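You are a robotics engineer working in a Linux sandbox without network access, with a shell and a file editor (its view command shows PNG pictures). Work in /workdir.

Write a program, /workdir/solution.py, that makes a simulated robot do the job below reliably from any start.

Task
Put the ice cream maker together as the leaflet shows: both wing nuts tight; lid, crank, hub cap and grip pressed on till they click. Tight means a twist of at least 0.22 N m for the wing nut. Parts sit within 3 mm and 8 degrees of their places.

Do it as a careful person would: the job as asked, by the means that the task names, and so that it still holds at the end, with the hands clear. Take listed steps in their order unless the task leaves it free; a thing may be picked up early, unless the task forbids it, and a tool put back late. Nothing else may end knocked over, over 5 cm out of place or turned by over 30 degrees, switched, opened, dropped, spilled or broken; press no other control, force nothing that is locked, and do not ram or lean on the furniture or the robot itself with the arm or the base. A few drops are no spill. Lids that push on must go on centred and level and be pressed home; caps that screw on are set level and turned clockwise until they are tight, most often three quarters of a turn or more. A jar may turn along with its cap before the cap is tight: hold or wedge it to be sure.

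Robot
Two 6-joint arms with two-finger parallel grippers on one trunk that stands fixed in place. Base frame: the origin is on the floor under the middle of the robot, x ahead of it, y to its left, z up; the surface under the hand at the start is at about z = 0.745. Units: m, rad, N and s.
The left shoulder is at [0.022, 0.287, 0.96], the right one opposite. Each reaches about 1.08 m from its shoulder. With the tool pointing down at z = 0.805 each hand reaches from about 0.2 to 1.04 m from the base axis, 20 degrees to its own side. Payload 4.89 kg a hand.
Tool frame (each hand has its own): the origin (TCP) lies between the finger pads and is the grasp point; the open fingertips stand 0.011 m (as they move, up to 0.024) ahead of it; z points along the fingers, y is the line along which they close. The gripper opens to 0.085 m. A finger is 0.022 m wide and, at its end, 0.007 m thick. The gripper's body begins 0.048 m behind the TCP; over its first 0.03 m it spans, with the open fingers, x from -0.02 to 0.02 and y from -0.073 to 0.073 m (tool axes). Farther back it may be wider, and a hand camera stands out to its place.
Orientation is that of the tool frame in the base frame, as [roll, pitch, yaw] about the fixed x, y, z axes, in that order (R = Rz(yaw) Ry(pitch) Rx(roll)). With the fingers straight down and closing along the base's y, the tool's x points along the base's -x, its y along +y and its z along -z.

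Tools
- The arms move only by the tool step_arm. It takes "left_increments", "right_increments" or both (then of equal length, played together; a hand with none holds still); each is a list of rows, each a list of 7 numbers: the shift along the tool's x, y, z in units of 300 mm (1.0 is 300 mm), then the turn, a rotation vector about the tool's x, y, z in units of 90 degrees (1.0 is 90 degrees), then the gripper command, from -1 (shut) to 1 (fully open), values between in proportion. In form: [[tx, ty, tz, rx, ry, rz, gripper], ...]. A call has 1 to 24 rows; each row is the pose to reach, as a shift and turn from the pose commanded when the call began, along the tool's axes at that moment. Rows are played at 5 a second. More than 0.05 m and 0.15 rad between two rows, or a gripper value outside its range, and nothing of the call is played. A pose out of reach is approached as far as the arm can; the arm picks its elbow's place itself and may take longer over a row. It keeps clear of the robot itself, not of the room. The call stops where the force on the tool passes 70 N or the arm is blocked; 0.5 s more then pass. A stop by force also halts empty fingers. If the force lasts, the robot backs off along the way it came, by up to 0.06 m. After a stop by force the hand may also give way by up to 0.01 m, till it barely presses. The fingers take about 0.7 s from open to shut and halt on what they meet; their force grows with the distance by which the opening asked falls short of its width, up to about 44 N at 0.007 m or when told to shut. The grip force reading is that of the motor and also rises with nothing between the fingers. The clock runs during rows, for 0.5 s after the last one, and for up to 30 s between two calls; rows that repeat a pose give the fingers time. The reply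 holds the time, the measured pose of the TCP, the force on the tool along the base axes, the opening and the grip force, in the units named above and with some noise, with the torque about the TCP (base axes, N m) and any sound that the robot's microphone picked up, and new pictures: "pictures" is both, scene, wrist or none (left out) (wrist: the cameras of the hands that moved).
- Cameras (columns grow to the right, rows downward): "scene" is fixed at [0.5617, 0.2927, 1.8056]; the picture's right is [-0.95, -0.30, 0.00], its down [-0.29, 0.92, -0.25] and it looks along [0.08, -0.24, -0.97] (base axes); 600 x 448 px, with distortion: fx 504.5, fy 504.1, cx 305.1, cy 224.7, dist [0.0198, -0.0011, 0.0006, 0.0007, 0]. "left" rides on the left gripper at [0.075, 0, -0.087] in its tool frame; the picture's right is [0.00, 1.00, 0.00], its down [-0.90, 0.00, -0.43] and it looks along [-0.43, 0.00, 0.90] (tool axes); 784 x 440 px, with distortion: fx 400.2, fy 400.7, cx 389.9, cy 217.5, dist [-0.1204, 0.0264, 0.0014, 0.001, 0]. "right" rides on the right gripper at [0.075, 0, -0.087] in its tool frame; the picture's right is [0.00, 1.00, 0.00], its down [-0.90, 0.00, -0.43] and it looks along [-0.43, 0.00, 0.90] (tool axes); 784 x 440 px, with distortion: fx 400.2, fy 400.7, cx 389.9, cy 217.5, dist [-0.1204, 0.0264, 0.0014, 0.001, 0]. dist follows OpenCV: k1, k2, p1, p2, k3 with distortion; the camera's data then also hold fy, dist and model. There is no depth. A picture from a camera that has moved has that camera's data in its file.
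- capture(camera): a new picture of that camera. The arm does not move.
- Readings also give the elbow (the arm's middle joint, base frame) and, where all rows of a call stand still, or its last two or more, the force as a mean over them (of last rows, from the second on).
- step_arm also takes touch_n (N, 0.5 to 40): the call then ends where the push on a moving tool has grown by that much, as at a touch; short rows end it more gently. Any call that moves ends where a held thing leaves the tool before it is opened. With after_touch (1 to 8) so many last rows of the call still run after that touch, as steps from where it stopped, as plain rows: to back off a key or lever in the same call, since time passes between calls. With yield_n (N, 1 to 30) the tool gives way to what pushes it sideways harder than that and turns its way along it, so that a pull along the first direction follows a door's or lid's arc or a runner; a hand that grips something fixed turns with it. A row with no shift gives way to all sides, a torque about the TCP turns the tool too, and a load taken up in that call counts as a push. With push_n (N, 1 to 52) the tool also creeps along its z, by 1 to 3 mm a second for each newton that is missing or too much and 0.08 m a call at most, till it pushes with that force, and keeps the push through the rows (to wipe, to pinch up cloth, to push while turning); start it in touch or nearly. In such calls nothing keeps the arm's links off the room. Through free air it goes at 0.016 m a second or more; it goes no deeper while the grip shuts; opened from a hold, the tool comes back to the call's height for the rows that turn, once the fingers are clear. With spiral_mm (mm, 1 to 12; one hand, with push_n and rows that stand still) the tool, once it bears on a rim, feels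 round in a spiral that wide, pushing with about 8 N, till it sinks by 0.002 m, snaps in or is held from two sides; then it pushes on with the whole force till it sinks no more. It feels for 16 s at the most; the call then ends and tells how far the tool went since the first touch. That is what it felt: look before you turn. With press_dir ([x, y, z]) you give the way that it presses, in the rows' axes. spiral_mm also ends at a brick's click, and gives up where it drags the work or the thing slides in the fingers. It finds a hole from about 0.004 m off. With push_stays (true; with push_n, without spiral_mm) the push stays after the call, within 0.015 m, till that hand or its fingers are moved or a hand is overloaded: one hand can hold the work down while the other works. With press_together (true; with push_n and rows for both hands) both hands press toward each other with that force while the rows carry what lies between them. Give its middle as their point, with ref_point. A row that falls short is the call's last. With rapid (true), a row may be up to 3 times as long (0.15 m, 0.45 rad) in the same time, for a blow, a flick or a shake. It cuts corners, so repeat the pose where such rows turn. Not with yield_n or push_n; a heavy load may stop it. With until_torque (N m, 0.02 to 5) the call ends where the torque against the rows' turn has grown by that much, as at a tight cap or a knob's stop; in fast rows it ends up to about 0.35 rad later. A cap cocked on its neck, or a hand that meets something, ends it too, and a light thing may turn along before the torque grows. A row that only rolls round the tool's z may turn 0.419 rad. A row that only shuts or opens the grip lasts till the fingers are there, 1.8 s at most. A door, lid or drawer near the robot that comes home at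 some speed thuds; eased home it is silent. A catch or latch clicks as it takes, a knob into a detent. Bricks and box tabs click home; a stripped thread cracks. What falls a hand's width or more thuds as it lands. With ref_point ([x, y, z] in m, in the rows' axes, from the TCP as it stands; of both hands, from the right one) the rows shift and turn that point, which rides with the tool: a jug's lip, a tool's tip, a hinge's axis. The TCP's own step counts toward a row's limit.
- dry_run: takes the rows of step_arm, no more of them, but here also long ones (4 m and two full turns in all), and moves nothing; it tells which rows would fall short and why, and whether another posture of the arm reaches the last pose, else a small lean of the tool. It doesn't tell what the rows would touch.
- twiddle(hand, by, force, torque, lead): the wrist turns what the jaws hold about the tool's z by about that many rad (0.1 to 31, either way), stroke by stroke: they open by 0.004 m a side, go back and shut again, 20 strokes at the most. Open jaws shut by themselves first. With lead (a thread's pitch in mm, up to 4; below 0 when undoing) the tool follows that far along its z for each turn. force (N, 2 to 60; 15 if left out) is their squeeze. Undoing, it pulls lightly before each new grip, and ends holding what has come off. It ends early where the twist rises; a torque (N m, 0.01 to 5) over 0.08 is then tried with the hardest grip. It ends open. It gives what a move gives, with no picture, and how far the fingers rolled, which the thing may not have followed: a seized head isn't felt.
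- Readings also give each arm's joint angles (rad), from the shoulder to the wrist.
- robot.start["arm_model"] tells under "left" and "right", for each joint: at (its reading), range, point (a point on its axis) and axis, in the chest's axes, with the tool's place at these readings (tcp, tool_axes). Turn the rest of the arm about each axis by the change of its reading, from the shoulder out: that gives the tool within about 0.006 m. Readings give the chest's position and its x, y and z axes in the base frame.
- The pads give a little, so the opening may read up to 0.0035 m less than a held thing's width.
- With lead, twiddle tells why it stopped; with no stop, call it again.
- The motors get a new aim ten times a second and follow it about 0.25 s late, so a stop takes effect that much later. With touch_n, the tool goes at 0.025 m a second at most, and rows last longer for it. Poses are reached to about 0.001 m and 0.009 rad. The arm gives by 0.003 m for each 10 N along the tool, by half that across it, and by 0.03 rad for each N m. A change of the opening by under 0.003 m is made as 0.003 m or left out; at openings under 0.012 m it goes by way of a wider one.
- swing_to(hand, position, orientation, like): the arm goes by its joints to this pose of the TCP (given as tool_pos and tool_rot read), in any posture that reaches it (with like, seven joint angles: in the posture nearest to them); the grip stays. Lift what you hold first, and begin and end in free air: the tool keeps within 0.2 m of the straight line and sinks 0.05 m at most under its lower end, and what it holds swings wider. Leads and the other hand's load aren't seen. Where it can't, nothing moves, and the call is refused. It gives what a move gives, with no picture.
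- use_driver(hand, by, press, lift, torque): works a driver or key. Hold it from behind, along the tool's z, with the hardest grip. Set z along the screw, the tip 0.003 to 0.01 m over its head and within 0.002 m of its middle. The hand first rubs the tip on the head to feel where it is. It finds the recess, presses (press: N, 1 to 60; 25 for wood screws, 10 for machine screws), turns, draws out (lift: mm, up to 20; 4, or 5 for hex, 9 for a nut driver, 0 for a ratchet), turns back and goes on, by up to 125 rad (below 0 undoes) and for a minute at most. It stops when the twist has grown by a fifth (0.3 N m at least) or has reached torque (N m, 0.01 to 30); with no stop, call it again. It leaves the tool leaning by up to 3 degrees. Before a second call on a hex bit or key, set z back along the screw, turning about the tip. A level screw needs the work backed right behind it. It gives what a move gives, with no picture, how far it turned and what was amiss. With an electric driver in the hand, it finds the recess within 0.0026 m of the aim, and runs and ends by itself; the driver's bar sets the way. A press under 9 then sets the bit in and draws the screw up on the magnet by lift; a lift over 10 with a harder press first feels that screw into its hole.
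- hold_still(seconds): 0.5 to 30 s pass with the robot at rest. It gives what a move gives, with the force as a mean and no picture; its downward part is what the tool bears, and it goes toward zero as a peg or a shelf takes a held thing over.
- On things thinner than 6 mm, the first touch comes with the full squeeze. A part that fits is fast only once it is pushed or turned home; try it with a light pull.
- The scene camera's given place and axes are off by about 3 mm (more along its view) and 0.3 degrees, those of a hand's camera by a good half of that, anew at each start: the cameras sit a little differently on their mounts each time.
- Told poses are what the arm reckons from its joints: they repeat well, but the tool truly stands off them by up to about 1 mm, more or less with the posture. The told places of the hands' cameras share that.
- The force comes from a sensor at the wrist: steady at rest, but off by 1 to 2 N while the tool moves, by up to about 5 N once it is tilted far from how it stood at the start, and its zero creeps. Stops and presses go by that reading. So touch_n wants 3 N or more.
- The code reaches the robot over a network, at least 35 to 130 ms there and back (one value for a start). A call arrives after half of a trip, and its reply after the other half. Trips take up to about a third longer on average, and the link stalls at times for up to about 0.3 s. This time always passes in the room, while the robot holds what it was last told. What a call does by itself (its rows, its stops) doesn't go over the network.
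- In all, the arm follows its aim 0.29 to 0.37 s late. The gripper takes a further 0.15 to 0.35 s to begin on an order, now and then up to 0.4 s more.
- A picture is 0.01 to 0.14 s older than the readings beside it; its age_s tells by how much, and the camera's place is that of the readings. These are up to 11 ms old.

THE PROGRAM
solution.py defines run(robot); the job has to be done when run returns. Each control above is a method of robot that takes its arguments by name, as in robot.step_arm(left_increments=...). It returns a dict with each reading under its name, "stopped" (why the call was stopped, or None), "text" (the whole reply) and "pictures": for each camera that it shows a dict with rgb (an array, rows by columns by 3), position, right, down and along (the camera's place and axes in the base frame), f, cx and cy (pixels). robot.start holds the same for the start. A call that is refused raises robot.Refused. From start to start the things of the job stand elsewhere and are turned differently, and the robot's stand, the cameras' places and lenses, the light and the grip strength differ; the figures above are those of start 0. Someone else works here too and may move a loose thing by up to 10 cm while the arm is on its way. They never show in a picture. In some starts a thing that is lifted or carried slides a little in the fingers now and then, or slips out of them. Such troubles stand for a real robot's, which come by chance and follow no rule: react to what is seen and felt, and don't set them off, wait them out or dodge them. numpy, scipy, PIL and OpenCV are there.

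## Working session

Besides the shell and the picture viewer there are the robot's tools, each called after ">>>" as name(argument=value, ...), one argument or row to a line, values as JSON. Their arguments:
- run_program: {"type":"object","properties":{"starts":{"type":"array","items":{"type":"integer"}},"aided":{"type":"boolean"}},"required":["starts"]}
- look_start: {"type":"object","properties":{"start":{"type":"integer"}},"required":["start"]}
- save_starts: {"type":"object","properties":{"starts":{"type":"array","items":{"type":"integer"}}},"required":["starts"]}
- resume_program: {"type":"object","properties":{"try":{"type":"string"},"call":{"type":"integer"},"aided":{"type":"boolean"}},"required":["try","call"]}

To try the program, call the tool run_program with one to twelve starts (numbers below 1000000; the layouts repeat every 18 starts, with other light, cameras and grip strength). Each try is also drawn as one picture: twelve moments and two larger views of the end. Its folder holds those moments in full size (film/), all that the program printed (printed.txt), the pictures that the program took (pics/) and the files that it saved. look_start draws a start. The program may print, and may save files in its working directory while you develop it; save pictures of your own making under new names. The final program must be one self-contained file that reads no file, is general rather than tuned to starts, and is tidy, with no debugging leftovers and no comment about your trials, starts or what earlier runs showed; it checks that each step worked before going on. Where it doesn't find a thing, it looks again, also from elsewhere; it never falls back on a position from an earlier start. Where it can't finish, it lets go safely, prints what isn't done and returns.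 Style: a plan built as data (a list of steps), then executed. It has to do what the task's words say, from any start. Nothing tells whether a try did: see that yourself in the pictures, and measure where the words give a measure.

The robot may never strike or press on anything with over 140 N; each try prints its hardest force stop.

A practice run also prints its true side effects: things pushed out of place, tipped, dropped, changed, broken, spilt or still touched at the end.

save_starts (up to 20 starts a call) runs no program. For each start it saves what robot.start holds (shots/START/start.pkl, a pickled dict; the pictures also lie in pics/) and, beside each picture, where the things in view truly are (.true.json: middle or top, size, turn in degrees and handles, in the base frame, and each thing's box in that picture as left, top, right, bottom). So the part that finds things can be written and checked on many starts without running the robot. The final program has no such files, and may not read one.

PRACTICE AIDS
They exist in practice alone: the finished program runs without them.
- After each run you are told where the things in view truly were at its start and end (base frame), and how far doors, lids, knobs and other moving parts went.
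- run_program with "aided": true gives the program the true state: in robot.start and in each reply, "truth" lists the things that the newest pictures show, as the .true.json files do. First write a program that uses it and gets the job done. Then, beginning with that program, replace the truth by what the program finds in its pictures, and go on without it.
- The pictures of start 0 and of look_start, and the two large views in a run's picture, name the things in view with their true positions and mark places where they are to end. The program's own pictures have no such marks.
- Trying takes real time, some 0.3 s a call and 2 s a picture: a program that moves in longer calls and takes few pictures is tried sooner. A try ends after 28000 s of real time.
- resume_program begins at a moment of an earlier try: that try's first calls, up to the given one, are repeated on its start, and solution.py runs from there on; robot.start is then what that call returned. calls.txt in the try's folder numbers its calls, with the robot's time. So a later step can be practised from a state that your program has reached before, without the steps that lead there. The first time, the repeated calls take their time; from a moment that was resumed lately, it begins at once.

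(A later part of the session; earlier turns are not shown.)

```bash
cd /workdir && cat src/d_search.py
```

```text
# ---------------------------------------------------------------- finding things

TABLE, BOARD = 0.745, 0.755
EDGE_POINTS, FACE_POINTS, RING_POINTS = 56, 20, 16
SIGHTS = np.array([[np.sqrt(1 - z * z) * np.cos(2.4 * k), np.sqrt(1 - z * z) * np.sin(2.4 * k), z]
                   for k, z in enumerate(np.linspace(-0.995, 0.995, 160))])


@dataclass(eq=False)
class Thing:
    name: str
    shape: Shape
    colours: tuple
    alike: int  # at how many turns about its z it looks the same; 0 if it is round
    pinches: tuple = ()  # where the fingers can take it; the first is the one to fit it by
    plain: float = 0.42  # the share of its edges that must show before a fit is believed
    pose: np.ndarray = None  # None while its place isn't known
    fitted: np.ndarray = None  # its pose in the tub's frame, once it sits in the ice cream maker

    @property
    def loose(self):
        return bool(self.pinches)

    @property
    def middle(self):
        return carry(self.pose, self.shape.middle[None])[0]

    def attitudes(self):
        """Turns that sample all the ways in which it can lie."""
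        step = 18 if self.loose else 6
        spins = np.arange(0, -360 / self.alike, -step) if self.alike else [0]
        angles = [(yaw, lean, spin) for lean in range(0, 181 if self.loose else 1, step) for spin in spins
                  for yaw in np.linspace(0, 360, 1 + int(360 / step * np.sin(np.radians(lean))), endpoint=False)]
        return Rotation.from_euler("ZYZ", angles, degrees=True).as_matrix()


@functools.lru_cache(maxsize=None)
def sketch(shape, sight):
    """A shape from one of the SIGHTS, as points about its middle with a run and a weight each.

    They lie on its edges, then on its faces, then in a ring just outside it.
    """
    toward = SIGHTS[sight]
    points, across, _, lengths = outline(shape, shape.middle + (0.3 + shape.radius) * toward, 3 * EDGE_POINTS)
    edges = np.c_[points, np.cross(across, toward), lengths * len(points) / EDGE_POINTS]
    plane = swing(Z, toward)[:3, :2]
    flat = shape.skin @ plane
    cells = np.int32((flat - flat.min(0)) / shape.radius * 12) @ (1, 100)
    order = np.lexsort((-shape.skin @ toward, cells))
    front = np.random.default_rng(0).permutation(order[np.r_[True, np.diff(cells[order]) > 0]])
    faces = np.c_[shape.skin[front], np.zeros((len(front), 3)), np.full(len(front), len(front) * shape.radius / 120)]
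    corners = shape.skin[ConvexHull(flat).vertices]
    runs = np.roll(corners, -1, 0) - corners
    summed = np.r_[0, np.cumsum(norm(runs @ plane))]
    marks = np.interp((np.arange(RING_POINTS) + 0.5) * summed[-1] / RING_POINTS, summed, np.arange(len(summed)))
    sides = marks.astype(int)
    ring = (corners[sides] + (marks - sides)[:, None] * runs[sides]
            + (0.08 * shape.radius + 3 * MM) * unit(np.cross(runs[sides], toward)))
    out = np.vstack([edges[np.linspace(0, len(edges) - 1, EDGE_POINTS).astype(int)],
                     faces[np.arange(FACE_POINTS) % len(faces)] / (1, 1, 1, 1, 1, 1, FACE_POINTS),
                     np.c_[ring, np.zeros((RING_POINTS, 3)), np.full(RING_POINTS, summed[-1] / RING_POINTS)]])
    out[:, :3] -= shape.middle
    return np.float32(out)


def level_grid(low, high, cell, height):
    x, y = np.meshgrid(np.arange(low[0], high[0], cell), np.arange(low[1], high[1], cell))
    return np.stack([x, y, np.full_like(x, height)], -1)


class Patch:
    """What a view shows round a point, laid on a level grid: the edges of a thing's colour, by direction."""

    WAYS = 12

    def __init__(self, view, thing, centre, tint, free):
        self.view, self.shape, self.eye = view, thing.shape, np.float32(view.eye[:3, 3])
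        self.cell = np.clip(self.shape.radius / 30, 0.7 * MM, 2 * MM + self.shape.radius / 150)
        half = 1.7 * self.shape.radius + 0.012
        self.corner = np.float32(centre - (half, half, 0))
        grid = level_grid(centre - half, centre + half, self.cell, centre[2])
        spacing = self.cell * view.focal[0] / norm(centre - self.eye)
        soft = cv2.GaussianBlur(view.rgb, (0, 0), max(0.3, 0.45 * spacing))
        rgb, tint, free = view.flatten(grid, soft, tint, free)
        self.in_sight = free[len(free) // 3:-len(free) // 3, len(free) // 3:-len(free) // 3].mean()
        gx, gy = slopes_of(rgb)
        xx, yy, xy = np.sum(gx * gx, 2), np.sum(gy * gy, 2), np.sum(gx * gy, 2)
        slope, way = np.sqrt(xx + yy), np.arctan2(2 * xy, xx - yy) / 2
        cells = np.float32(np.indices(slope.shape)[::-1].transpose(1, 2, 0))
        step = np.stack([np.cos(way), np.sin(way)], -1)
        ridge = np.all([slope >= cv2.remap(slope, cells + k * step, None, cv2.INTER_LINEAR) for k in (-1, 1)], 0)
        self.tint, self.free = cv2.blur(tint, (3, 3)), free > 0.9
        self.edges = ridge * clearness(slope, 0) * (0.25 + 0.75 * cv2.dilate(self.tint, np.ones((5, 5)))) * self.free
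        off = (way[None] * self.WAYS / np.pi - np.arange(self.WAYS)[:, None, None]) % self.WAYS
        self.off = np.minimum(off, self.WAYS - off)

    def spread(self, blur):
        """Set how far (m) from an edge a point still counts."""
        cells = max(blur / self.cell, 0.8)
        out = np.float32(self.edges * np.exp(-0.5 * (self.off / (0.7 + cells / 6)) ** 2))
        for axis in (1, 2):
            out = functools.reduce(np.maximum, (np.roll(out, k, axis) * np.float32(np.exp(-0.5 * (k / cells) ** 2))
                                                for k in range(-int(2 * cells + 1), int(2 * cells + 2))))
        self.gain = np.float32(self.free * np.vstack([out - 0.22, [self.tint - 0.3, np.minimum(0.4 - self.tint, 0)]]))
        self.gain[:, [0, -1]] = self.gain[:, :, [0, -1]] = 0

    def score(self, turns, middles, offsets=((0, 0),)):
        """How well the shape's edges are borne out, for each pose and each level offset."""
        turns, middles = np.float32(turns), np.float32(middles)
        sights, index = np.unique(np.argmax(((self.eye - middles)[:, None] @ turns)[:, 0] @ SIGHTS.T, 1),
                                  return_inverse=True)
        drawn = np.array([sketch(self.shape, sight) for sight in sights])[index]
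        rays = drawn[..., :3] @ turns.transpose(0, 2, 1) + (middles - self.eye)[:, None]
        runs = drawn[..., 3:6] @ turns.transpose(0, 2, 1)
        slant = rays[..., :2] / np.minimum(rays[..., 2:], -1e-3)
        runs = runs[..., :2] - slant * runs[..., 2:]
        ways = np.int32(np.round(np.arctan2(runs[..., 0], -runs[..., 1]) * self.WAYS / np.pi)) % self.WAYS
        ways[:, EDGE_POINTS:] = self.WAYS + np.repeat([0, 1], [FACE_POINTS, RING_POINTS])
        cells = np.int32((slant * (self.corner[2] - self.eye[2]) + (self.eye - self.corner)[:2]) / self.cell + 0.5)
        rows, columns = self.free.shape
        return np.stack([np.einsum("ij,ij->i", drawn[..., 6], self.gain[
            ways, np.clip(cells[..., 1] + dy, 0, rows - 1), np.clip(cells[..., 0] + dx, 0, columns - 1)])
            for dx, dy in np.int32(np.round(np.divide(offsets, self.cell)))], 1)


def distinct(thing, turns, middles, scores, count, apart):
    """The best poses that differ from each other by a share of the thing's size."""
    chosen, scores = [], scores.copy()
    while len(chosen) < count and np.isfinite(scores.max()):
        k = np.argmax(scores)
        chosen.append(k)
        same = norm(middles - middles[k]) / thing.shape.radius + norm(turns[:, :, 2] - turns[k, :, 2]) < apart
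        if thing.alike:
            same &= np.abs(turns[:, :, 0] @ turns[k, :, 0]) > np.cos(apart)
        scores[same] = -np.inf
    return chosen


def guesses(thing, patches, centre, floors, room, count=6):
    """The poses near a point that fit the patches best, each with its score."""
    shape, chance = thing.shape, np.random.default_rng(0)
    size = min(shape.radius, 0.1)

    def sunk(turns, middles):
        """What a pose loses for reaching into the table or other things."""
        points = (shape.outposts(24) - shape.middle) @ turns.transpose(0, 2, 1) + middles[:, None]
        depth = -room.distance(points, [thing], far=0).min(1)
        return thing.loose * len(patches) * 0.3 * size * np.maximum(0, depth / MM - 2 - 20 * size)

    turns = thing.attitudes()
    heights = -((shape.hull - shape.middle) @ turns[:, 2].T).min(0)
    middles = np.vstack([np.c_[np.tile(centre[:2], (len(turns), 1)), floor + heights] for floor in floors])
    turns = np.tile(turns, (len(floors), 1, 1))
    offsets = np.mgrid[-3:4, -3:4].reshape(2, -1).T * (0.15 * shape.radius + MM)
    for patch in patches:
        patch.spread(0.13 * size + MM)
    scores = sum(patch.score(turns, middles, offsets) for patch in patches)
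    middles[:, :2] += offsets[scores.argmax(1)]
    scores = scores.max(1) - 0.5 * sunk(turns, middles)
    upright = np.argmax(scores - 9 * (turns[:, 2, 2] < 0.99))
    chosen = [upright, *distinct(thing, turns, middles, scores, 23, 0.4)]
    turns, middles = turns[chosen], middles[chosen]
    for scale in (1, 0.6, 0.36, 0.2):
        for patch in patches:
            patch.spread(0.1 * size * scale + 0.5 * MM)
        for _ in range(2):
            jolts = chance.normal(size=(len(turns), 40, 6)) * scale * (1, 1, 1, 1, 1, 0.6)
            jolts[:, 0] = jolts[0, :, :2] = 0
            jolts[..., [0, 1, 5]] *= thing.loose
            spins = Rotation.from_rotvec(0.12 * size / shape.radius * jolts[..., :3].reshape(-1, 3)).as_matrix()
            turns = spins @ np.repeat(turns, 40, 0)
            middles = (middles[:, None] + 0.07 * size * jolts[..., 3:]).reshape(-1, 3)
            scores = sum(patch.score(turns, middles)[:, 0] for patch in patches) - sunk(turns, middles)
            best = np.arange(0, len(scores), 40) + scores.reshape(-1, 40).argmax(1)
            turns, middles, scores = turns[best], middles[best], scores[best]
    return [(scores[k] / len(patches), pose(turns[k], middles[k]) @ shift(-shape.middle))
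            for k in {0, *distinct(thing, turns, middles, scores, count, 0.3)} if scores[k] > 0]


class Room:
    """What is known of the table and the things on it."""

    def __init__(self, things):
        self.things = things
        self.top = None  # points round the rim of the table top

    def bodies(self, skip=()):
        return [(thing.shape, thing.pose) for thing in self.things if thing.pose is not None and thing not in skip]

    def distance(self, points, skip=(), far=0.05):
        return np.minimum(points[..., 2] - TABLE, distance_to(self.bodies(skip), points, far))

    def find_table(self, views):
        grid = level_grid((0.2, -1.1), (1.6, 1.1), 0.005, TABLE)
        wood, seen = np.sum([view.flatten(grid, view.colour(["table"]) * view.uncovered([]), view.uncovered([]))
                             for view in views], 0)
        wood = cv2.morphologyEx(np.uint8(cv2.blur(wood / (seen + 0.1), (3, 3)) > 0.5), cv2.MORPH_OPEN, np.ones((3, 3)))
        _, labels, stats, _ = cv2.connectedComponentsWithStats(cv2.morphologyEx(wood, cv2.MORPH_CLOSE, np.ones((13, 13))))
        points = grid[labels == 1 + np.argmax(stats[1:, cv2.CC_STAT_AREA])]
        corners = points[ConvexHull(points[:, :2]).vertices]
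        rim = np.vstack([np.linspace(a, b, 8) for a, b in zip(corners, np.roll(corners, 1, 0))])
        self.top = rim - 6 * MM * unit(rim - rim.mean(0))

    def spots(self, thing, views, tints, frees, count):
        """Points over the table where most of the thing's colour is seen."""
        shape = thing.shape
        cell = max(shape.radius / 10, 3 * MM)
        votes, grids = [], []
        tops = np.arange(0.015, shape.high[2] + 0.02, 0.05) if thing.loose else [min(shape.high[2] * 0.7, 0.1)]
        for height in tops:
            grid = level_grid(self.top.min(0), self.top.max(0), cell, TABLE + height)
            total, weight = 0, 0.3
            for view, tint, free in zip(views, tints, frees):
                laid = np.dstack(view.flatten(grid, cv2.blur(tint * free, (3, 3)), free))
                inner, outer = (cv2.GaussianBlur(laid, (0, 0), k * shape.radius / cell) for k in (0.45, 1.2))
                stands_out = inner[..., 0] / (inner[..., 1] + 0.05) - outer[..., 0] / (outer[..., 1] + 0.05)
                total, weight = total + inner[..., 1] * np.sqrt(np.maximum(stands_out, 0)), weight + inner[..., 1]
            votes.append(total / weight)
            grids.append(grid)
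        votes, points, out = np.ravel(votes), np.reshape(grids, (-1, 3)), []
        while len(out) < count and votes.max() > 0.08:
            out.append(points[np.argmax(votes)])
            votes[norm((points - out[-1])[:, :2]) < shape.radius] = 0
        return out

    def fits_in(self, thing, at):
        """Whether a thing could lie so: on the table, and not inside another."""
        points = carry(at, thing.shape.skin[::len(thing.shape.skin) // 200 + 1])
        middle = tuple(np.float32(points.mean(0)[:2]))
        sunk = self.distance(points, [thing]) < -3 * MM - 0.03 * thing.shape.radius
        return cv2.pointPolygonTest(np.float32(self.top[:, :2]), middle, False) > 0 and sunk.mean() < 0.08

    def search(self, thing, views, near=None, tries=3):
        """The best fit of a thing in these views, near a point or anywhere on the table, and its score."""
        others = self.bodies([thing] + [other for other in self.things if thing.loose and "board" in other.colours])
        tints = [view.colour(thing.colours) * view.cover([self.top]) for view in views]
        frees = [view.uncovered(others) for view in views]
        floors = (TABLE, BOARD) if thing.loose else (TABLE,)
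        found = []
        for spot in [near] if near is not None else self.spots(thing, views, tints, frees, tries):
            centre = np.r_[spot[:2], TABLE + 0.005 + thing.shape.middle[2] * 0.8]
            patches = [Patch(view, thing, centre, tint, free) for view, tint, free in zip(views, tints, frees)]
            patches.sort(key=lambda patch: -patch.in_sight / norm(patch.eye - centre))
            patches = [patch for patch in patches[:4] if patch.in_sight > 0.2]
            if patches:
                found += [(score, at, [patch.view for patch in patches])
                          for score, at in guesses(thing, patches, centre, floors, self) if self.fits_in(thing, at)]
        found.sort(key=lambda guess: -guess[0])
        give = (5, 5, 5, 10, 10, 10) if thing.loose else (8, 8, 1, 0.1, 0.1, 5)
        fits = [(score, refine(thing.shape, at, seen_in, self.bodies([thing]), give, blurs=(2.5, 1.5, 1, 0.8)))
                for score, at, seen_in in found[:7] if score > 0.6 * found[0][0]]
        return max([(score * fit.share ** 2, fit) for score, fit in fits], key=lambda pair: pair[0], default=(0, None))

    def polish(self, thing, at, views):
        """The closest fit near a pose; one that stands level is preferred where it fits as well."""
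        shape, bodies, chance = thing.shape, self.bodies([thing]), np.random.default_rng(0)
        best = refine(shape, at, views, bodies, (4, 4, 4, 6, 6, 6), blurs=(3, 2, 1.3, 0.8))
        for jolt in chance.normal(size=(5, 6)):
            middle = carry(best.pose, shape.middle[None])[0]
            start = shift(1.2 * MM * jolt[:3]) @ about(middle, turn(jolt[3:], 3)) @ best.pose
            fit = refine(shape, start, views, bodies, (4, 4, 4, 6, 6, 6), blurs=(2.5, 1.5, 1, 0.8))
            best = max(best, fit, key=lambda fit: fit.share)
        if shape is BRIDGE and tilt(best.pose) > 90:
            best.pose = best.pose @ about(shape.middle, turn(X, 180))
        if tilt(best.pose) < 12:
            start = about(carry(best.pose, shape.middle[None])[0], swing(best.pose[:3, 2], Z)) @ best.pose
            flat = refine(shape, start, views, bodies, (4, 4, 3, 0.003, 0.003, 6), blurs=(3, 2, 1.3, 1, 0.8))
            best = flat if flat.share > best.share - 0.04 else best
        over = self.distance(carry(best.pose, shape.skin), [thing]).min()
        if -4 * MM < over < 2 * MM:
            best.pose = shift(0, 0, -over / 2) @ best.pose
        return best

    def free_spots(self, thing, radius):
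        """Points on the table or a board with flat, empty room all round."""
        disc = np.c_[np.vstack([circle(radius * k, count=16) for k in (1, 0.66, 0.33)]), np.full(48, 0.012)]
        rim, out = np.float32(self.top[:, :2]), []
        for floor in (TABLE, BOARD):
            grid = level_grid((0.5, -0.5), (0.9, 0.55), 0.025, floor).reshape(-1, 3)
            flat = np.abs(self.distance(grid[:, None] + disc, [thing]) - 0.012).max(1) < 1.5 * MM
            out += [point for point in grid[flat] if cv2.pointPolygonTest(rim, tuple(point[:2]), True) > radius + 0.04]
        return np.reshape(out, (-1, 3))

    def survey(self, groups, views):
        """Find the things of each group; of those that look alike, the plainest is taken first."""
        for group in groups:
            missing = [thing for thing in group if thing.pose is None]
            while missing:
                results = [self.search(thing, views) for thing in missing]
                best = np.argmax([score for score, _ in results])
                thing, fit = missing.pop(best), results[best][1]
                if fit:
                    thing.pose = fit.pose


def label_side(at, views, bodies):
    """The tub's pose, turned so that its pale label is on its -y side."""
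    around = np.radians([-15, -8, 0, 8, 15])
    normals = np.c_[np.sin(around), -np.cos(around), 0 * around]
    points = np.array([(71.5 + 0.08 * z) * normals + z * Z for z in (45, 55, 65)]) * MM
    blues = [], []
    for (k, half), view in itertools.product(enumerate(HALF_TURNS), views):
        places = carry(at @ half, points)
        facing = np.sum(unit(view.eye[:3, 3] - places) @ (at @ half)[:3, :3] * normals, -1)
        seen = (facing > 0.3) & view.sees(places.reshape(-1, 3), bodies).reshape(facing.shape)
        if seen.sum() > 5:
            blue = view.flatten(places, view.rgb)[0][..., 2]
            blues[k].append(np.median(blue[seen]) / np.median(view.rgb[..., 2]))
    return at @ HALF_TURNS[np.argmax([np.median(side) if side else 0.6 for side in blues])]
```

```bash
cd /workdir && cat src/e_arm.py src/f_grasp.py
```

```text
# ---------------------------------------------------------------- arms

DOWN = pose(np.diag([-1.0, 1, -1]))
UPPER_ARM, FOREARM, WRIST, WRIST_ASIDE, TOOL_LENGTH = 0.425, 0.392, 0.1, 0.134, 0.242
WIDE_OPEN = 0.085
MOST_ROLL = 2.97


class Trouble(Exception):
    """A step didn't go as it should."""


@functools.lru_cache(maxsize=None)
def gripper_skin(width_mm):
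    """Points on the gripper in the tool frame, and the extra room that each needs."""
    pieces = [carry(at, shape.skin) for shape, at in gripper(width_mm * MM)] + [HOUSING.skin]
    room = [np.full(len(points), extra * MM) for points, extra in zip(pieces, (0, 0, 1.5, 1.5, 4, 4))]
    return np.vstack(pieces), np.concatenate(room)


class Hand:
    """One arm with its gripper and camera."""

    def __init__(self, robot, side, room, latest):
        self.robot, self.side, self.room, self.latest = robot, side, room, latest
        self.sign = 1 if side == "left" else -1
        self.base = np.add(latest["chest position"], robot.start["arm_model"][side]["point"][0])
        self.jaw = 1.0
        self.load = None  # the thing that it holds
        self.held_at = np.eye(4)  # the pose of that thing in the tool frame
        self.held_width = 0.0
        self.lens = View(robot.start["pictures"][side], CAMERA)

    # ---- readings

    @property
    def tool(self):
        turned = Rotation.from_euler("xyz", self.latest[self.side + "_tool_rot"])
        return pose(turned.as_matrix(), self.latest[self.side + "_tool_pos"])

    @property
    def width(self):
        return float(np.clip(self.latest[self.side + "_gripper_width"], 0, WIDE_OPEN))

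    @property
    def force(self):
        return np.array(self.latest[self.side + "_ft_force"])

    @property
    def torque(self):
        return np.array(self.latest[self.side + "_ft_torque"])

    @property
    def roll(self):
        return self.posture(self.tool[None])[1][0]

    # ---- where the arm can go

    def posture(self, tools):
        """For a stack of tool poses: in reach or not, the wrist's roll, its zero, points along the links."""
        x, z = tools[:, :3, 0], tools[:, :3, 2]
        wrist = tools[:, :3, 3] - TOOL_LENGTH * z - self.base
        aside = np.minimum(WRIST_ASIDE / np.maximum(norm(wrist[:, :2]), 1e-6), 1)
        waist = np.arctan2(wrist[:, 1], wrist[:, 0]) + self.sign * np.arcsin(aside)
        out = np.c_[np.cos(waist), np.sin(waist), 0 * waist]
        left = np.cross(Z, out)
        zero = unit(np.cross(left, z))
        knee = wrist + WRIST * zero
        ahead, up = np.sum(knee * out, 1), knee[:, 2]
        cosine = (ahead ** 2 + up ** 2 - UPPER_ARM ** 2 - FOREARM ** 2) / (2 * UPPER_ARM * FOREARM)
        bend = np.arccos(np.clip(cosine, -1, 1))
        lean = np.arctan2(ahead, up) - np.arctan2(FOREARM * np.sin(bend), UPPER_ARM + FOREARM * np.cos(bend))
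        roll = np.arctan2(np.sum(np.cross(zero, x) * z, 1), np.sum(zero * x, 1))
        good = ((bend > 0.3) & (bend < 2.6) & (ahead > 0.15) & (np.abs(roll) < MOST_ROLL)
                & (np.abs(np.sum(z * left, 1)) < 0.9))
        elbow = UPPER_ARM * (np.sin(lean)[:, None] * out + np.cos(lean)[:, None] * Z)
        across = self.sign * WRIST_ASIDE * left
        links = [wrist + k * z for k in (0.04, 0, -0.03)] + [knee + k * across for k in (-0.2, 0.2, 0.6)]
        links += [knee + across + k * (elbow - knee - across) for k in np.linspace(0, 1, 8)]
        return good, roll, zero, np.stack(links, 1) + self.base

    def reaches(self, *tools):
        return bool(self.posture(np.array(tools))[0].all())

    def clearance(self, tools, width=None, skip=(), load=None):
        """For each tool pose, how far arm, gripper and load keep from the table and the things on it."""
        tools = np.array(tools)
        points, extra = gripper_skin(round(self.width / MM if width is None else width / MM))
        if load is None and self.load:
            load = self.load.shape, self.held_at
        if load:
            skin = carry(load[1], load[0].skin[::len(load[0].skin) // 500 + 1])
            points, extra = np.vstack([points, skin]), np.r_[extra, np.zeros(len(skin))]
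        near = (self.room.distance(carry(tools, points), skip) - extra).min(1)
        return np.minimum(near, self.room.distance(self.posture(tools)[3], skip, far=0.1).min(1) - 0.06)

    def way(self, start, goal, spacing=0.046, turning=0.135):
        """Poses from start to goal: a straight line, with the wrist's roll kept inside its range."""
        shares = np.linspace(0, 1, 41)[:, None]
        out = np.tile(np.eye(4), (len(shares), 1, 1))
        out[:, :3, 3] = start[:3, 3] + shares * (goal[:3, 3] - start[:3, 3])
        out[:, :3, 2] = z = unit(start[:3, 2] + shares * (goal[:3, 2] - start[:3, 2]))
        first, last = self.posture(np.array([start, goal]))[1]
        roll, zero = first + shares * (last - first), self.posture(out)[2]
        out[:, :3, 0] = np.cos(roll) * zero + np.sin(roll) * np.cross(z, zero)
        out[:, :3, 1] = np.cross(z, out[:, :3, 0])
        turns = norm(rotvec(np.swapaxes(out[:-1, :3, :3], 1, 2) @ out[1:, :3, :3]))
        effort = np.r_[0, np.cumsum(np.maximum(gap(start, goal)[0] / 40 / spacing, turns / turning) + 1e-9)]
        marks = np.interp(np.linspace(0, effort[-1], int(np.ceil(effort[-1])) + 1)[1:], effort, np.arange(41))
        return np.array([blend(out[min(int(m), 39)], out[min(int(m), 39) + 1], m - min(int(m), 39))[0] for m in marks])

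    def raised(self, tool, height):
        """The pose lifted to a height, and drawn in as far as the arm needs for that."""
        tool = shift(0, 0, max(0, height - tool[2, 3])) @ tool
        inward = unit((self.base - tool[:3, 3]) * (1, 1, 0))
        for back in np.arange(0, 0.2, 0.02):
            if self.reaches(shift(back * inward) @ tool):
                return shift(back * inward) @ tool
        return tool

    def route(self, goal, margin=0.025):
        """The lowest way up, over and down to a pose that keeps clear of things."""
        start, best, most = self.tool, None, 1.5 * MM
        for height in [0, *np.arange(min(start[2, 3], goal[2, 3]) + 0.03, 1.22, 0.03)]:
            stops = [start, self.raised(start, height), self.raised(goal, height), goal]
            legs = [self.way(a, b, 0.02, 0.12) for a, b in zip(stops, stops[1:])]
            if not self.posture(np.concatenate(legs[1:])[1:])[0].all():
                continue
            over = self.clearance(legs[1]).min()
            if over > most and min(self.clearance(leg).min() for leg in legs[::2]) > MM:
                best, most = stops, over
                if over > margin:
                    break
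        if best is None:
            raise Trouble(f"the {self.side} arm finds no clear way")
        return np.concatenate([self.way(a, b) for a, b in zip(best, best[1:]) if a is best[0] or max(gap(a, b)) > 1e-6])

    # ---- moving

    def send(self, steps, **options):
        """Play steps (shift in m, turn in rad, in the tool's axes); tells why it stopped, if it did."""
        rows = [[*np.divide(step[:3], 0.3), *np.divide(step[3:], np.pi / 2), self.jaw] for step in steps]
        reply = self.robot.step_arm(**{self.side + "_increments": np.array(rows).tolist()}, **options)
        self.latest.clear()
        self.latest.update(reply)
        if self.load and self.jaw < -0.99 and self.width < self.held_width - 2.5 * MM:
            raise Trouble(f"the {self.load.name} slipped out of the fingers")
        return reply["stopped"]

    def play(self, tools, **options):
        tools = np.concatenate([tools, tools[-1:]])
        for part in np.array_split(tools, -(-len(tools) // 22)):
            steps = inv(self.tool) @ part
            stopped = self.send(np.c_[steps[:, :3, 3], rotvec(steps)], **options)
            if stopped:
                return stopped
        return None

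    def slide(self, goal, speed=0.15, **options):
        """Go straight to a pose close by."""
        length, degrees = gap(self.tool, goal)
        count = int(np.ceil(max(length / speed * 5, degrees / 7, 1)))
        return self.play(blend(self.tool, goal, np.arange(1, count + 1) / count), **options)

    def travel(self, goal, exact=False):
        stopped = self.play(self.route(goal))
        if stopped or gap(self.tool, goal)[0] > 0.01:
            raise Trouble(f"the {self.side} hand didn't get there: {stopped}")
        if exact:
            self.settle(goal)

    def settle(self, goal):
        for _ in range(2):
            length, degrees = gap(self.tool, goal)
            if length > 0.6 * MM or degrees > 0.6:
                self.slide(goal)

    def grip(self, width):
        self.jaw = float(np.clip(2 * width / WIDE_OPEN - 1, -1, 1))
        self.send(np.zeros((1, 6)))

    def park(self):
        goal = shift(0.5, 0.52 * self.sign, 1.08) @ DOWN
        if gap(self.tool, goal)[0] > 0.02:
            self.travel(goal)

    # ---- looking

    def lens_at(self, tool, picture=None):
        """The camera's view with the tool at this pose: of a picture, or just to see what would be in sight."""
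        view = View(picture, self.lens.eye, tuning=self.lens.tuning) if picture else copy.copy(self.lens)
        view.riders = gripper(self.width) + ([(self.load.shape, self.held_at)] if self.load else [])
        return view.moved(tool)

    def look(self):
        picture = self.robot.capture(camera=self.side)["pictures"][self.side]
        return self.lens_at(camera_pose(picture) @ inv(CAMERA), picture)

    def calibrate(self, views):
        """Find the camera's true place from where its pictures show the open fingers, and its colour cast."""
        pads = Shape(*[Solid(PAD, depth=(-7.3, 0), at=at @ UPRIGHT, step=1) for _, at in fingers(WIDE_OPEN)])
        own = [view.moved(self.lens.eye @ inv(view.eye)) for view in views]
        for view in own:
            view.riders = []
        seen = refine(pads, np.eye(4), own, give=(2, 2, 2, 0.01, 0.01, 0.01), blurs=(6, 4, 2.5, 1.5, 1, 0.8))
        change = inv(self.lens.eye) @ inv(seen.pose) @ self.lens.eye
        balance(views)
        self.lens.tuning = views[0].tuning
        for view in [*views, self.lens]:
            view.eye = view.eye @ change

    def viewpoints(self, marks, distance, count, skip=(), facing=None, avoid=()):
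        """Tool poses that show the marked points from several sides."""
        middle = marks.mean(0)
        facing = heading(-self.tool[:3, 0]) if facing is None else facing
        outward = heading(middle - self.base)
        tools, costs = [], []
        for yaw, lean, (right, down, worse), far in itertools.product(
                (0, 30, -30, 60, -60, 90, -90, 135, -135, 180), (0, 20, 40),
                ((0.6, -0.05, 0), (-0.6, -0.05, 0), (0, -0.3, 0.3), (0, 0, 0.4), (0.6, -0.3, 0.3), (-0.6, -0.3, 0.3)),
                (1, 1.3, 1.7, 2.2)):
            turned = turn(Z, outward) @ turn(Y, -lean) @ turn(Z, facing + yaw - outward) @ DOWN
            target = carry(turned @ self.lens.eye, far * distance * unit([[right, down, 1]]))[0]
            tools.append(shift(middle - target) @ turned)
            costs.append(abs(yaw) / 90 + lean / 40 + worse + 3 * np.log(far))
        tools = np.array(tools)
        costs = np.where(self.posture(tools)[0], costs, np.inf)
        sides = unit((tools @ self.lens.eye)[:, :3, 3] - middle)
        costs += 8 * np.maximum(0, 0.65 - sides[:, 2])
        bodies, chosen = self.room.bodies(skip), []
        taken = [unit(view.eye[:3, 3] - middle) for view in avoid]
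        while len(chosen) < count:
            alike = sum(np.maximum(0, 35 - np.degrees(np.arccos(np.clip(sides @ side, -1, 1)))) / 8 for side in taken)
            k = np.argmin(costs + alike)
            if np.isinf(costs[k]):
                break
            costs[k] = np.inf
            if self.lens_at(tools[k]).sees(marks, bodies).mean() > 0.85 and self.clearance([tools[k]])[0] > 0.02:
                chosen.append(tools[k])
                taken.append(sides[k])
        if not chosen:
            raise Trouble(f"the {self.side} camera can't get a view of it")
        return min(itertools.permutations(chosen), key=lambda order: sum(
            gap(a, b)[0] + gap(a, b)[1] / 200 for a, b in zip((self.tool, *order), order)))

    def look_round(self, marks, distance, count, **more):
        views = []
        for tool in self.viewpoints(marks, distance, count, **more):
            self.travel(tool)
            views.append(self.look())
        return views


# ---------------------------------------------------------------- ways to hold a part

ANY_SPIN, ALONG_Y, ALONG_X = tuple(range(0, 360, 15)), (0, 180), (90, 270)


@dataclass
class Pinch:
    """A place on a part, in mm in its own frame, at which the fingers can take it."""
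    at: tuple
    width: float
    bite: float  # how far the fingertips reach past it
    spins: tuple = ANY_SPIN  # degrees about the part's z from its y to the line along which they close
    leans: tuple = (0,)  # degrees about that line by which the tool may lean while the part is fitted


@dataclass
class Hold:
    """One way to hold a part."""
    pinch: Pinch
    at: np.ndarray  # the part's pose in the tool frame
    cost: float
    opening: float = WIDE_OPEN
    goal: np.ndarray = None  # the pose that the part is carried to


def holds(pinch, leans, asides=(0,)):
    for spin, lean, aside in itertools.product(pinch.spins, leans, asides):
        bite = 3 if aside else pinch.bite
        tool = (shift(np.multiply(pinch.at, MM)) @ turn(Z, spin) @ DOWN @ turn(Y, lean)
                @ shift(aside * MM, 0, bite * MM - fingertip(pinch.width * MM)))
        yield Hold(pinch, inv(tool), abs(aside) / 2)


def strain(hand, tools):
    """How awkward each tool pose is; endless where it's out of reach or in the table."""
    good, roll = hand.posture(tools)[:2]
    good &= (tools[:, 2, :3] @ gripper_corners().T).min(1) + tools[:, 2, 3] > TABLE + 0.004
    leans = np.degrees(np.arccos(np.clip(-tools[:, 2, 2], -1, 1)))
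    return np.where(good & (leans < 80), (leans / 30) ** 2 + (roll / 2.5) ** 2, np.inf)


@functools.lru_cache(maxsize=None)
def gripper_corners():
    return corners_of(np.vstack([PALM.hull, HOUSING.hull]))


def crowding(clearance, least=0.3 * MM):
    return np.inf if clearance < least else max(0, 5 - clearance / MM) * 0.8


def room_to_take(hand, thing, hold):
    """Set the opening with which the fingers come down best round a part, and tell what that costs."""
    tool, width = thing.pose @ inv(hold.at), hold.pinch.width * MM
    way = [tool @ shift(0, 0, -back) for back in (0.003, 0.015, 0.03, 0.05)]
    if not hand.reaches(*way, shift(0, 0, 0.04) @ tool) or hand.clearance([tool], width, [thing])[0] < 0.3 * MM:
        return np.inf
    best = np.inf
    for spare, cost in ((24, 0), (16, 0.3), (10, 1), (6, 2)):
        opening = min(width + spare * MM, WIDE_OPEN)
        cost += crowding(hand.clearance(way, opening).min())
        if cost < best:
            best, hold.opening = cost, opening
        if best < 1:
            break
    return best


def best_hold(hand, thing, choices, goals, goal_costs, rise):
    """The easiest way to take a part and bring it to one of the goals from a height; None if there is none."""
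    taking = strain(hand, np.array([thing.pose @ inv(hold.at) for hold in choices])) + [hold.cost for hold in choices]
    choices, taking = [hold for hold, cost in zip(choices, taking) if cost < np.inf], taking[taking < np.inf]
    if not choices or not len(goals):
        return None
    tools = goals[None] @ np.array([inv(hold.at) for hold in choices])[:, None]
    placing = np.maximum(*[strain(hand, (shift(0, 0, up) @ tools).reshape(-1, 4, 4)) for up in (0, rise)])
    costs = taking[:, None] + placing.reshape(len(choices), -1) + goal_costs
    best, least, taken = None, np.inf, {}
    for _ in range(200):
        k, g = np.unravel_index(np.argmin(costs), costs.shape)
        hold, cost = choices[k], costs[k, g]
        if cost >= least:
            break
        if k not in taken:
            taken[k] = room_to_take(hand, thing, hold)
            costs[k] += taken[k]
            continue
        costs[k, g] = np.inf
        way = [shift(0, 0, up) @ tools[k, g] for up in (0.004, 0.015, 0.03)]
        cost += crowding(hand.clearance(way, min(hold.pinch.width * MM + 0.012, WIDE_OPEN), [thing]).min())
        if cost < least:
            best, least = replace(hold, goal=goals[g], cost=cost), cost
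    return best


def resting_goals(room, thing, up):
    """Poses on free, flat spots in which to set a part down, and their costs: the more upright, the better.

    up is the direction in the part's frame that points up now.
    """
    shape, lean = thing.shape, angle(up, Z)
    spots = room.free_spots(thing, min(shape.radius, 0.06) + 0.03 if shape is not BRIDGE else 0.12)
    costs = 8 * norm(spots - thing.middle) + 8 * norm(spots[:, :2] - (0.68, np.sign(thing.middle[1]) * 0.25))
    chosen = []
    for k in np.argsort(costs):
        if len(chosen) < 5 and all(norm(spots[k] - spots[other]) > 0.07 for other in chosen):
            chosen.append(k)
    goals, goal_costs = [], []
    for target, cost in [(0, 0), (25, 15), (lean, 60)] + [(min(lean, 90), 30 if lean > 115 else 60)]:
        leaning = swing((turn(np.cross(Z, up) + 1e-9 * X, target))[:3, 2], Z)
        if shape is CRANK and target == 0:
            leaning = turn(Y, 12)
        points = carry(leaning, shape.hull)
        leaning = shift(-np.r_[carry(leaning, shape.middle[None])[0, :2], points[:, 2].min()]) @ leaning
        for k, yaw in itertools.product(chosen, range(0, 360, 30)):
            goals.append(shift(spots[k]) @ turn(Z, yaw) @ leaning)
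            goal_costs.append(cost + costs[k])
    return np.array(goals), np.array(goal_costs)
```

```bash
cd /workdir && cat src/g_job.py
```

```text
# ---------------------------------------------------------------- the job

SURVEY = ((0.5, 0.1), (0.66, 0.1), (0.82, 0.14), (0.82, 0.42), (0.66, 0.42), (0.5, 0.42))
LEANS = (0, 15, -15, 30, -30)


def things():
    """All that stands on the table, in groups that look alike, in the order in which they are sought."""
    nut = (Pinch((0, 0, 16), 4, 3.5, ALONG_Y), Pinch((0, 0, 14), 43, 4, ALONG_X))
    return [
        [Thing("leaflet", LEAFLET, ("steel",), 2)],
        [Thing("tub", TUB, ("walnut", "red"), 2)],
        [Thing("right board", RAIL_BOARD, ("board",), 2)],
        [Thing("left board", PEG_BOARD, ("board",), 2)],
        [Thing("bridge", BRIDGE, ("red",), 2, (Pinch((0, 0, 6), 34, 4, ALONG_Y, LEANS),)),
         Thing("crank", CRANK, ("red",), 1, (Pinch((0, 0, 12), 26, 8, ALONG_Y, LEANS), Pinch((PIN_X, 0, 37), 7, 4, ALONG_X)))],
        [Thing("dasher", DASHER, ("steel",), 2, (Pinch((0, 0, 152), 10, 12, leans=LEANS), Pinch((0, 0, 115), 10, 8))),
         Thing("lid", LID, ("steel",), 0, (Pinch((0, 0, 18), 28, 5, leans=LEANS[:3]),)),
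         Thing("can", CAN, ("steel",), 0, (Pinch((0, 0, 92), 76, 12, leans=LEANS),))],
        [Thing("bushing", BUSHING, ("brass",), 0, (Pinch((0, 0, 16.5), 30, 3.5), Pinch((0, 0, 5), 18, 4))),
         Thing("hub cap", CAP, ("brass",), 0, (Pinch((0, 0, 6.5), 22, 3.5),), 0.5)],
        [Thing("grip", GRIP, ("walnut",), 0, (Pinch((0, 0, 36), 26.4, 11, leans=LEANS),), 0.5)],
        [Thing("first wing nut", NUT, ("steel",), 2, nut, 0.36)],
        [Thing("second wing nut", NUT, ("steel",), 2, nut, 0.36)],
    ]


@dataclass
class Step:
    """One part and where it goes; lengths in mm."""
    part: str
    host: str  # the thing that it goes into or onto
    guide: Shape  # the piece of the host to aim at
    seat: tuple  # x and z of its place in the host's frame
    entry: float  # how far above that place it can first meet anything
    finish: str = "lay"  # "lay", "click" or "screw"
    centred_by: str = None  # a second thing that it has to meet, lower down


class Job:
    def __init__(self, robot):
        self.robot, self.latest, self.groups = robot, dict(robot.start), things()
        self.room = Room([thing for group in self.groups for thing in group])
        self.named = {thing.name: thing for thing in self.room.things}
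        self.tub = self.named["tub"]
        self.hands = [Hand(robot, side, self.room, self.latest) for side in ("left", "right")]
        self.sweeps = 0

    def use(self, hand):
        """Get the other hand out of this one's way."""
        for other in self.hands:
            if other is not hand:
                other.park()
        return hand

    def hands_for(self, thing):
        return sorted(self.hands, key=lambda hand: norm((thing.middle - hand.base)[:2]))

    # ---- finding and measuring

    def sweep(self, hand):
        """Pictures of one side of the table; each sweep takes them from other places."""
        yaw, (dx, dz) = (0, 35, -35)[self.sweeps % 3], ((0, 0), (0.04, -0.04), (-0.04, -0.02))[self.sweeps % 3]
        self.use(hand).grip(WIDE_OPEN)
        views = []
        for x, y in SURVEY:
            tool = hand.raised(shift(x + dx, 0.02 + y * hand.sign, 1.08 + dz) @ turn(Z, yaw * hand.sign) @ DOWN, 0)
            hand.travel(tool)
            views.append(hand.look())
        return views

    def survey(self):
        views = []
        for hand in self.hands:
            views += self.sweep(hand)
            if not self.sweeps:
                hand.calibrate(views[-len(SURVEY):])
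        self.sweeps += 1
        self.room.find_table(views)
        self.room.survey(self.groups[:4], views)
        right, left = self.named["right board"], self.named["left board"]
        if right.pose is not None and left.pose is not None and right.middle[1] > left.middle[1]:
            right.pose, left.pose = left.pose, right.pose
        for board in (right, left):
            if board.pose is not None and board.pose[1, 0] > 0:
                board.pose = board.pose @ turn(Z, 180)
        if self.tub.pose is not None and not any(thing.fitted for thing in self.room.things):
            self.tub.pose = label_side(self.tub.pose, views)
        self.room.survey(self.groups[4:], views)

    def locate(self, thing):
        """Measure from close by how a loose part lies; look farther afield if it isn't there."""
        earlier = []
        for attempt in range(6):
            if thing.pose is None:
                self.survey()
                if thing.pose is None:
                    continue
            hand = self.use(self.hands_for(thing)[0])
            marks = carry(thing.pose, thing.shape.outposts(20))
            marks[:, 2] = np.maximum(marks[:, 2], BOARD + 0.005)
            views = hand.look_round(marks, 0.16 + thing.shape.radius, 3, skip=[thing], avoid=earlier,
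                                    facing=heading(thing.middle - hand.base))
            fit = self.room.search(thing, views, near=thing.middle)[1]
            fit = fit and self.room.polish(thing, fit.pose, views)
            if fit and fit.share > thing.plain and min(fit.shares) > 0.6 * thing.plain:
                thing.pose = fit.pose
                return
            fit = self.room.search(thing, views)[1]
            thing.pose = fit.pose if fit and attempt % 3 < 2 else None
            earlier = views
        raise Trouble(f"the {thing.name} can't be found")

    def follow_tub(self, views):
        """Measure the tub again, and move what sits in it along with it."""
        tub = self.tub
        fit = refine(TUB, tub.pose, views, self.room.bodies([tub]), (4, 4, 0.3, 0.03, 0.03, 2), tub.pose)
        if fit.share < 0.33:
            return False
        change = fit.pose @ inv(tub.pose)
        for thing in self.room.things:
            if thing is tub or thing.fitted:
                thing.pose = change @ thing.pose
        return True

    def seat(self, step):
        """The pose in which a step's part is to end."""
        host = self.named[step.host]
        at = carry(host.pose, np.array([[step.seat[0], 0, step.seat[1]]]) * MM)[0]
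        return shift(at) @ turn(Z, heading(self.tub.pose[:3, 0]))

    def sight(self, step, views):
        """Measure where the piece stands that a step's part is to go on."""
        host = self.named[step.host]
        give = (1.5, 1.5, 0.2, 0.01, 0.01, 0.7 if step.guide is STUDS else 0.01)
        fit = refine(step.guide, host.pose, views, self.room.bodies(), give, blurs=(3, 2, 1.3, 1, 0.8))
        if fit.share > 0.3 and max(fit.seen) > 0.2:
            host.pose = fit.pose
        return fit

    def inspect(self, hand, step, count=3):
        """Pictures of a step's place from several sides."""
        guide = carry(self.named[step.host].pose, step.guide.hull)
        top = guide[:, 2].max() if step.guide is not TUB else TABLE + 0.14
        radius = max(norm((guide - guide.mean(0))[:, :2]).max(), 0.02)
        marks = np.c_[guide.mean(0)[:2] + circle(radius, count=12), np.full(12, top + 0.004)]
        for _ in range(3):
            views = hand.look_round(marks, 0.15 + radius, count, skip=[thing for thing in self.room.things if thing.fitted],
                                    facing=heading(marks.mean(0) - hand.base))
            if self.follow_tub(views):
                return views
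        raise Trouble("the tub isn't where it was")

    def gauge(self, hand, hold, view, sure=True):
        """Measure from a picture how the part sits in the fingers."""
        thing, tool = hand.load, view.eye @ inv(hand.lens.eye)
        bare = copy.copy(view)
        bare.riders = view.riders[:-1]
        pivot = tool @ shift(carry(hand.held_at, np.array([hold.pinch.at]) * MM)[0])
        give = (1.5, 0.3, 1.5, 0.5, 1.5 if sure else 5, 0.5)
        best = refine(thing.shape, tool @ hand.held_at, [bare], self.room.bodies(), give, pivot, (3, 2, 1.3, 1, 0.8))
        for dx, dz, lean in ((0, 4, 0), (0, 8, 0), (4, 2, 0), (-4, 2, 0), (0, 2, 8), (0, 2, -8)):
            start = pivot @ shift(dx * MM, 0, dz * MM) @ turn(Y, lean) @ inv(pivot) @ tool @ hand.held_at
            fit = refine(thing.shape, start, [bare], self.room.bodies(), (3, 0.3, 3, 0.5, 6, 0.5), pivot)
            if fit.share > best.share + 0.08:
                best = fit
        hand.held_at = inv(tool) @ best.pose
        return best

    # ---- handling

    def take(self, hand, thing, hold):
        tool = thing.pose @ inv(hold.at)
        self.use(hand).grip(hold.opening)
        hand.travel(tool @ shift(0, 0, -0.05))
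        fit = refine(thing.shape, thing.pose, [hand.look()], self.room.bodies([thing]), (1, 1, 0.3, 0.5, 0.5, 1),
                     blurs=(2, 1.3, 0.8))
        if fit.seen[0] > 0.3 and fit.share < 0.55 * thing.plain:
            raise Trouble(f"the {thing.name} has moved")
        hand.settle(tool @ shift(0, 0, -0.025))
        hand.slide(tool, 0.04, touch_n=6)
        if gap(hand.tool, tool)[0] > 0.003:
            raise Trouble(f"the fingers met something on their way to the {thing.name}")
        hand.grip(0)
        if abs(hand.width - hold.pinch.width * MM) > 0.003:
            raise Trouble(f"the fingers didn't close on the {thing.name} as they should")
        hand.load, hand.held_at, hand.held_width, thing.pose = thing, hold.at, hand.width, None
        hand.slide(shift(0, 0, 0.035) @ hand.tool, 0.06)

    def let_go(self, hand, rise=0.03):
        """Open the fingers a little and draw them back."""
        thing, hand.load = hand.load, None
        if thing:
            thing.pose = hand.tool @ hand.held_at
        hand.grip(hand.width + 0.012)
        hand.slide(hand.tool @ shift(0, 0, -rise), 0.08)

    def set_down(self, hand, hold):
        """Put the held part on its resting spot."""
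        hand.travel(shift(0, 0, 0.02) @ hold.goal @ inv(hand.held_at))
        self.gauge(hand, hold, hand.look(), sure=False)
        tool = hold.goal @ inv(hand.held_at)
        hand.settle(shift(0, 0, 0.012) @ tool)
        hand.slide(shift(0, 0, -0.005) @ tool, 0.012, touch_n=3)
        self.let_go(hand, 0.045)

    def fetch(self, step):
        """Take a step's part so that it can be fitted, standing it up first if need be."""
        thing = self.named[step.part]
        for _ in range(6):
            self.locate(thing)
            if not thing.alike:
                thing.pose = thing.pose @ turn(Z, heading(thing.pose[2, :2]))
            spins = range(0, 360, 15 if step.finish == "screw" or not thing.alike else 360 // thing.alike)
            goals = np.array([self.seat(step) @ turn(Z, spin) for spin in spins])
            if tilt(thing.pose) < 25:
                for hand in self.hands_for(thing):
                    choices = list(holds(thing.pinches[0], thing.pinches[0].leans))
                    hold = best_hold(hand, thing, choices, goals, 0, (step.entry + 15) * MM)
                    if hold:
                        self.take(hand, thing, hold)
                        return hand, hold
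            hand = self.hands_for(thing)[0]
            choices = [hold for pinch in thing.pinches for hold in holds(pinch, range(-170, 181, 10), (0, 5, -5))]
            hold = best_hold(hand, thing, choices, *resting_goals(self.room, thing, thing.pose[2, :3]), 0.03)
            if not hold:
                raise Trouble(f"the fingers can't get at the {thing.name}")
            self.take(hand, thing, hold)
            self.set_down(hand, hold)
        raise Trouble(f"the {thing.name} won't stand")

    def bear_down(self, hand, newtons, rows=4, **options):
        down = (-hand.tool[2, :3]).tolist()
        return hand.send(np.zeros((rows, 6)), push_n=newtons, press_dir=down, **options)

    def height(self, hand, step):
        """How far the held part is above its place."""
        return (hand.tool @ hand.held_at)[2, 3] - self.seat(step)[2, 3]

    def insert(self, hand, hold, step):
        """Bring the held part over its place, and lower it by touch."""
        def tool_at(height, centre=None):
            at = self.seat(step)[:3, 3] + height * MM * Z
            if centre:
                at[:2] = self.named[centre].pose[:2, 3]
            return pose((turn(Z, heading(self.tub.pose[:3, 0])) @ spin)[:3, :3], at) @ inv(hand.held_at)

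        spin = turn(Z, heading(hold.goal[:3, 0]) - heading(self.tub.pose[:3, 0]))
        hand.travel(tool_at(step.entry + 12))
        view = hand.look()
        self.gauge(hand, hold, view)
        view.riders[-1] = hand.load.shape, hand.tool @ hand.held_at
        self.sight(step, [view])
        hand.slide(tool_at(step.entry + 4))
        hand.settle(tool_at(step.entry + 4))
        stages = [(step.entry - 8, None), (16, step.centred_by)] * bool(step.centred_by) + [(-3, step.centred_by)]
        for height, centre in stages:
            goal = tool_at(height, centre)
            for attempt in range(4):
                if not hand.slide(goal, 0.025, touch_n=4) or self.height(hand, step) < 0.005:
                    break
                if attempt == 3:
                    raise Trouble(f"the {step.part} won't go into its place")
                self.bear_down(hand, 10, spiral_mm=4)
                if self.height(hand, step) < max(height, 5) * MM:
                    break
                goal[:2, 3] = hand.tool[:2, 3]

    def lay(self, hand, hold, step):
        if self.height(hand, step) > 1.5 * MM:
            self.bear_down(hand, 12, 8)

    def click(self, hand, hold, step):
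        for newtons in (20, 35, 50):
            self.bear_down(hand, newtons, 10)
            if "snap" in str(self.latest.get("heard")):
                return
        raise Trouble(f"the {step.part} didn't click")

    def screw(self, hand, hold, step):
        pass

    def check(self, hand, step):
        thing = self.named[step.part]
        views = self.inspect(hand, step, 2)
        fit = refine(thing.shape, thing.pose, views, self.room.bodies([thing]), (2, 2, 2, 2, 2, 5))
        return fit

    def fit(self, step):
        thing = self.named[step.part]
        hand = self.use(self.hands_for(thing)[0] if thing.pose is not None else self.hands[0])
        self.sight(step, self.inspect(hand, step))
        hand, hold = self.fetch(step)
        self.insert(hand, hold, step)
        getattr(self, step.finish)(hand, hold, step)
        self.let_go(hand, 0.03 + step.entry * MM * bool(step.centred_by or step.entry < 60))
        thing.pose = pose(turn(Z, heading(thing.pose[:3, 0]))[:3, :3], np.r_[thing.pose[:2, 3], self.seat(step)[2, 3]])
        thing.fitted = True
        self.check(hand, step)

    def recover(self):
        for hand in self.hands:
            if hand.load or hand.tool[2, 3] < 1:
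                self.let_go(hand, 0.05)


PLAN = [
    Step("can", "tub", TUB, (0, 16), 135),
    Step("dasher", "can", CAN, (0, 4), 101),
    Step("lid", "dasher", SHAFT, (0, 93), 79, "click", "can"),
    Step("bridge", "tub", STUDS, (0, 140), 52),
    Step("bushing", "dasher", SHAFT, (0, 120), 52, "lay", "bridge"),
    Step("first wing nut", "tub", FORE_STUD, (STUD_X, 152), 11, "screw"),
    Step("second wing nut", "tub", HIND_STUD, (-STUD_X, 152), 11, "screw"),
    Step("crank", "dasher", SHAFT, (0, 141), 31, "click"),
    Step("hub cap", "dasher", SHAFT, (0, 162.6), 10, "click"),
    Step("grip", "crank", PIN, (PIN_X, 21.6), 24.5, "click"),
]


def run(robot):
    job = Job(robot)
    job.survey()
    for step in PLAN:
        for attempt in range(3):
            try:
                job.fit(step)
                break
            except Trouble as trouble:
                print(f"{step.part}: {trouble}")
                job.recover()
                if job.named[step.part].fitted:
                    break
        else:
            return
    for hand in job.hands:
        hand.park()
```

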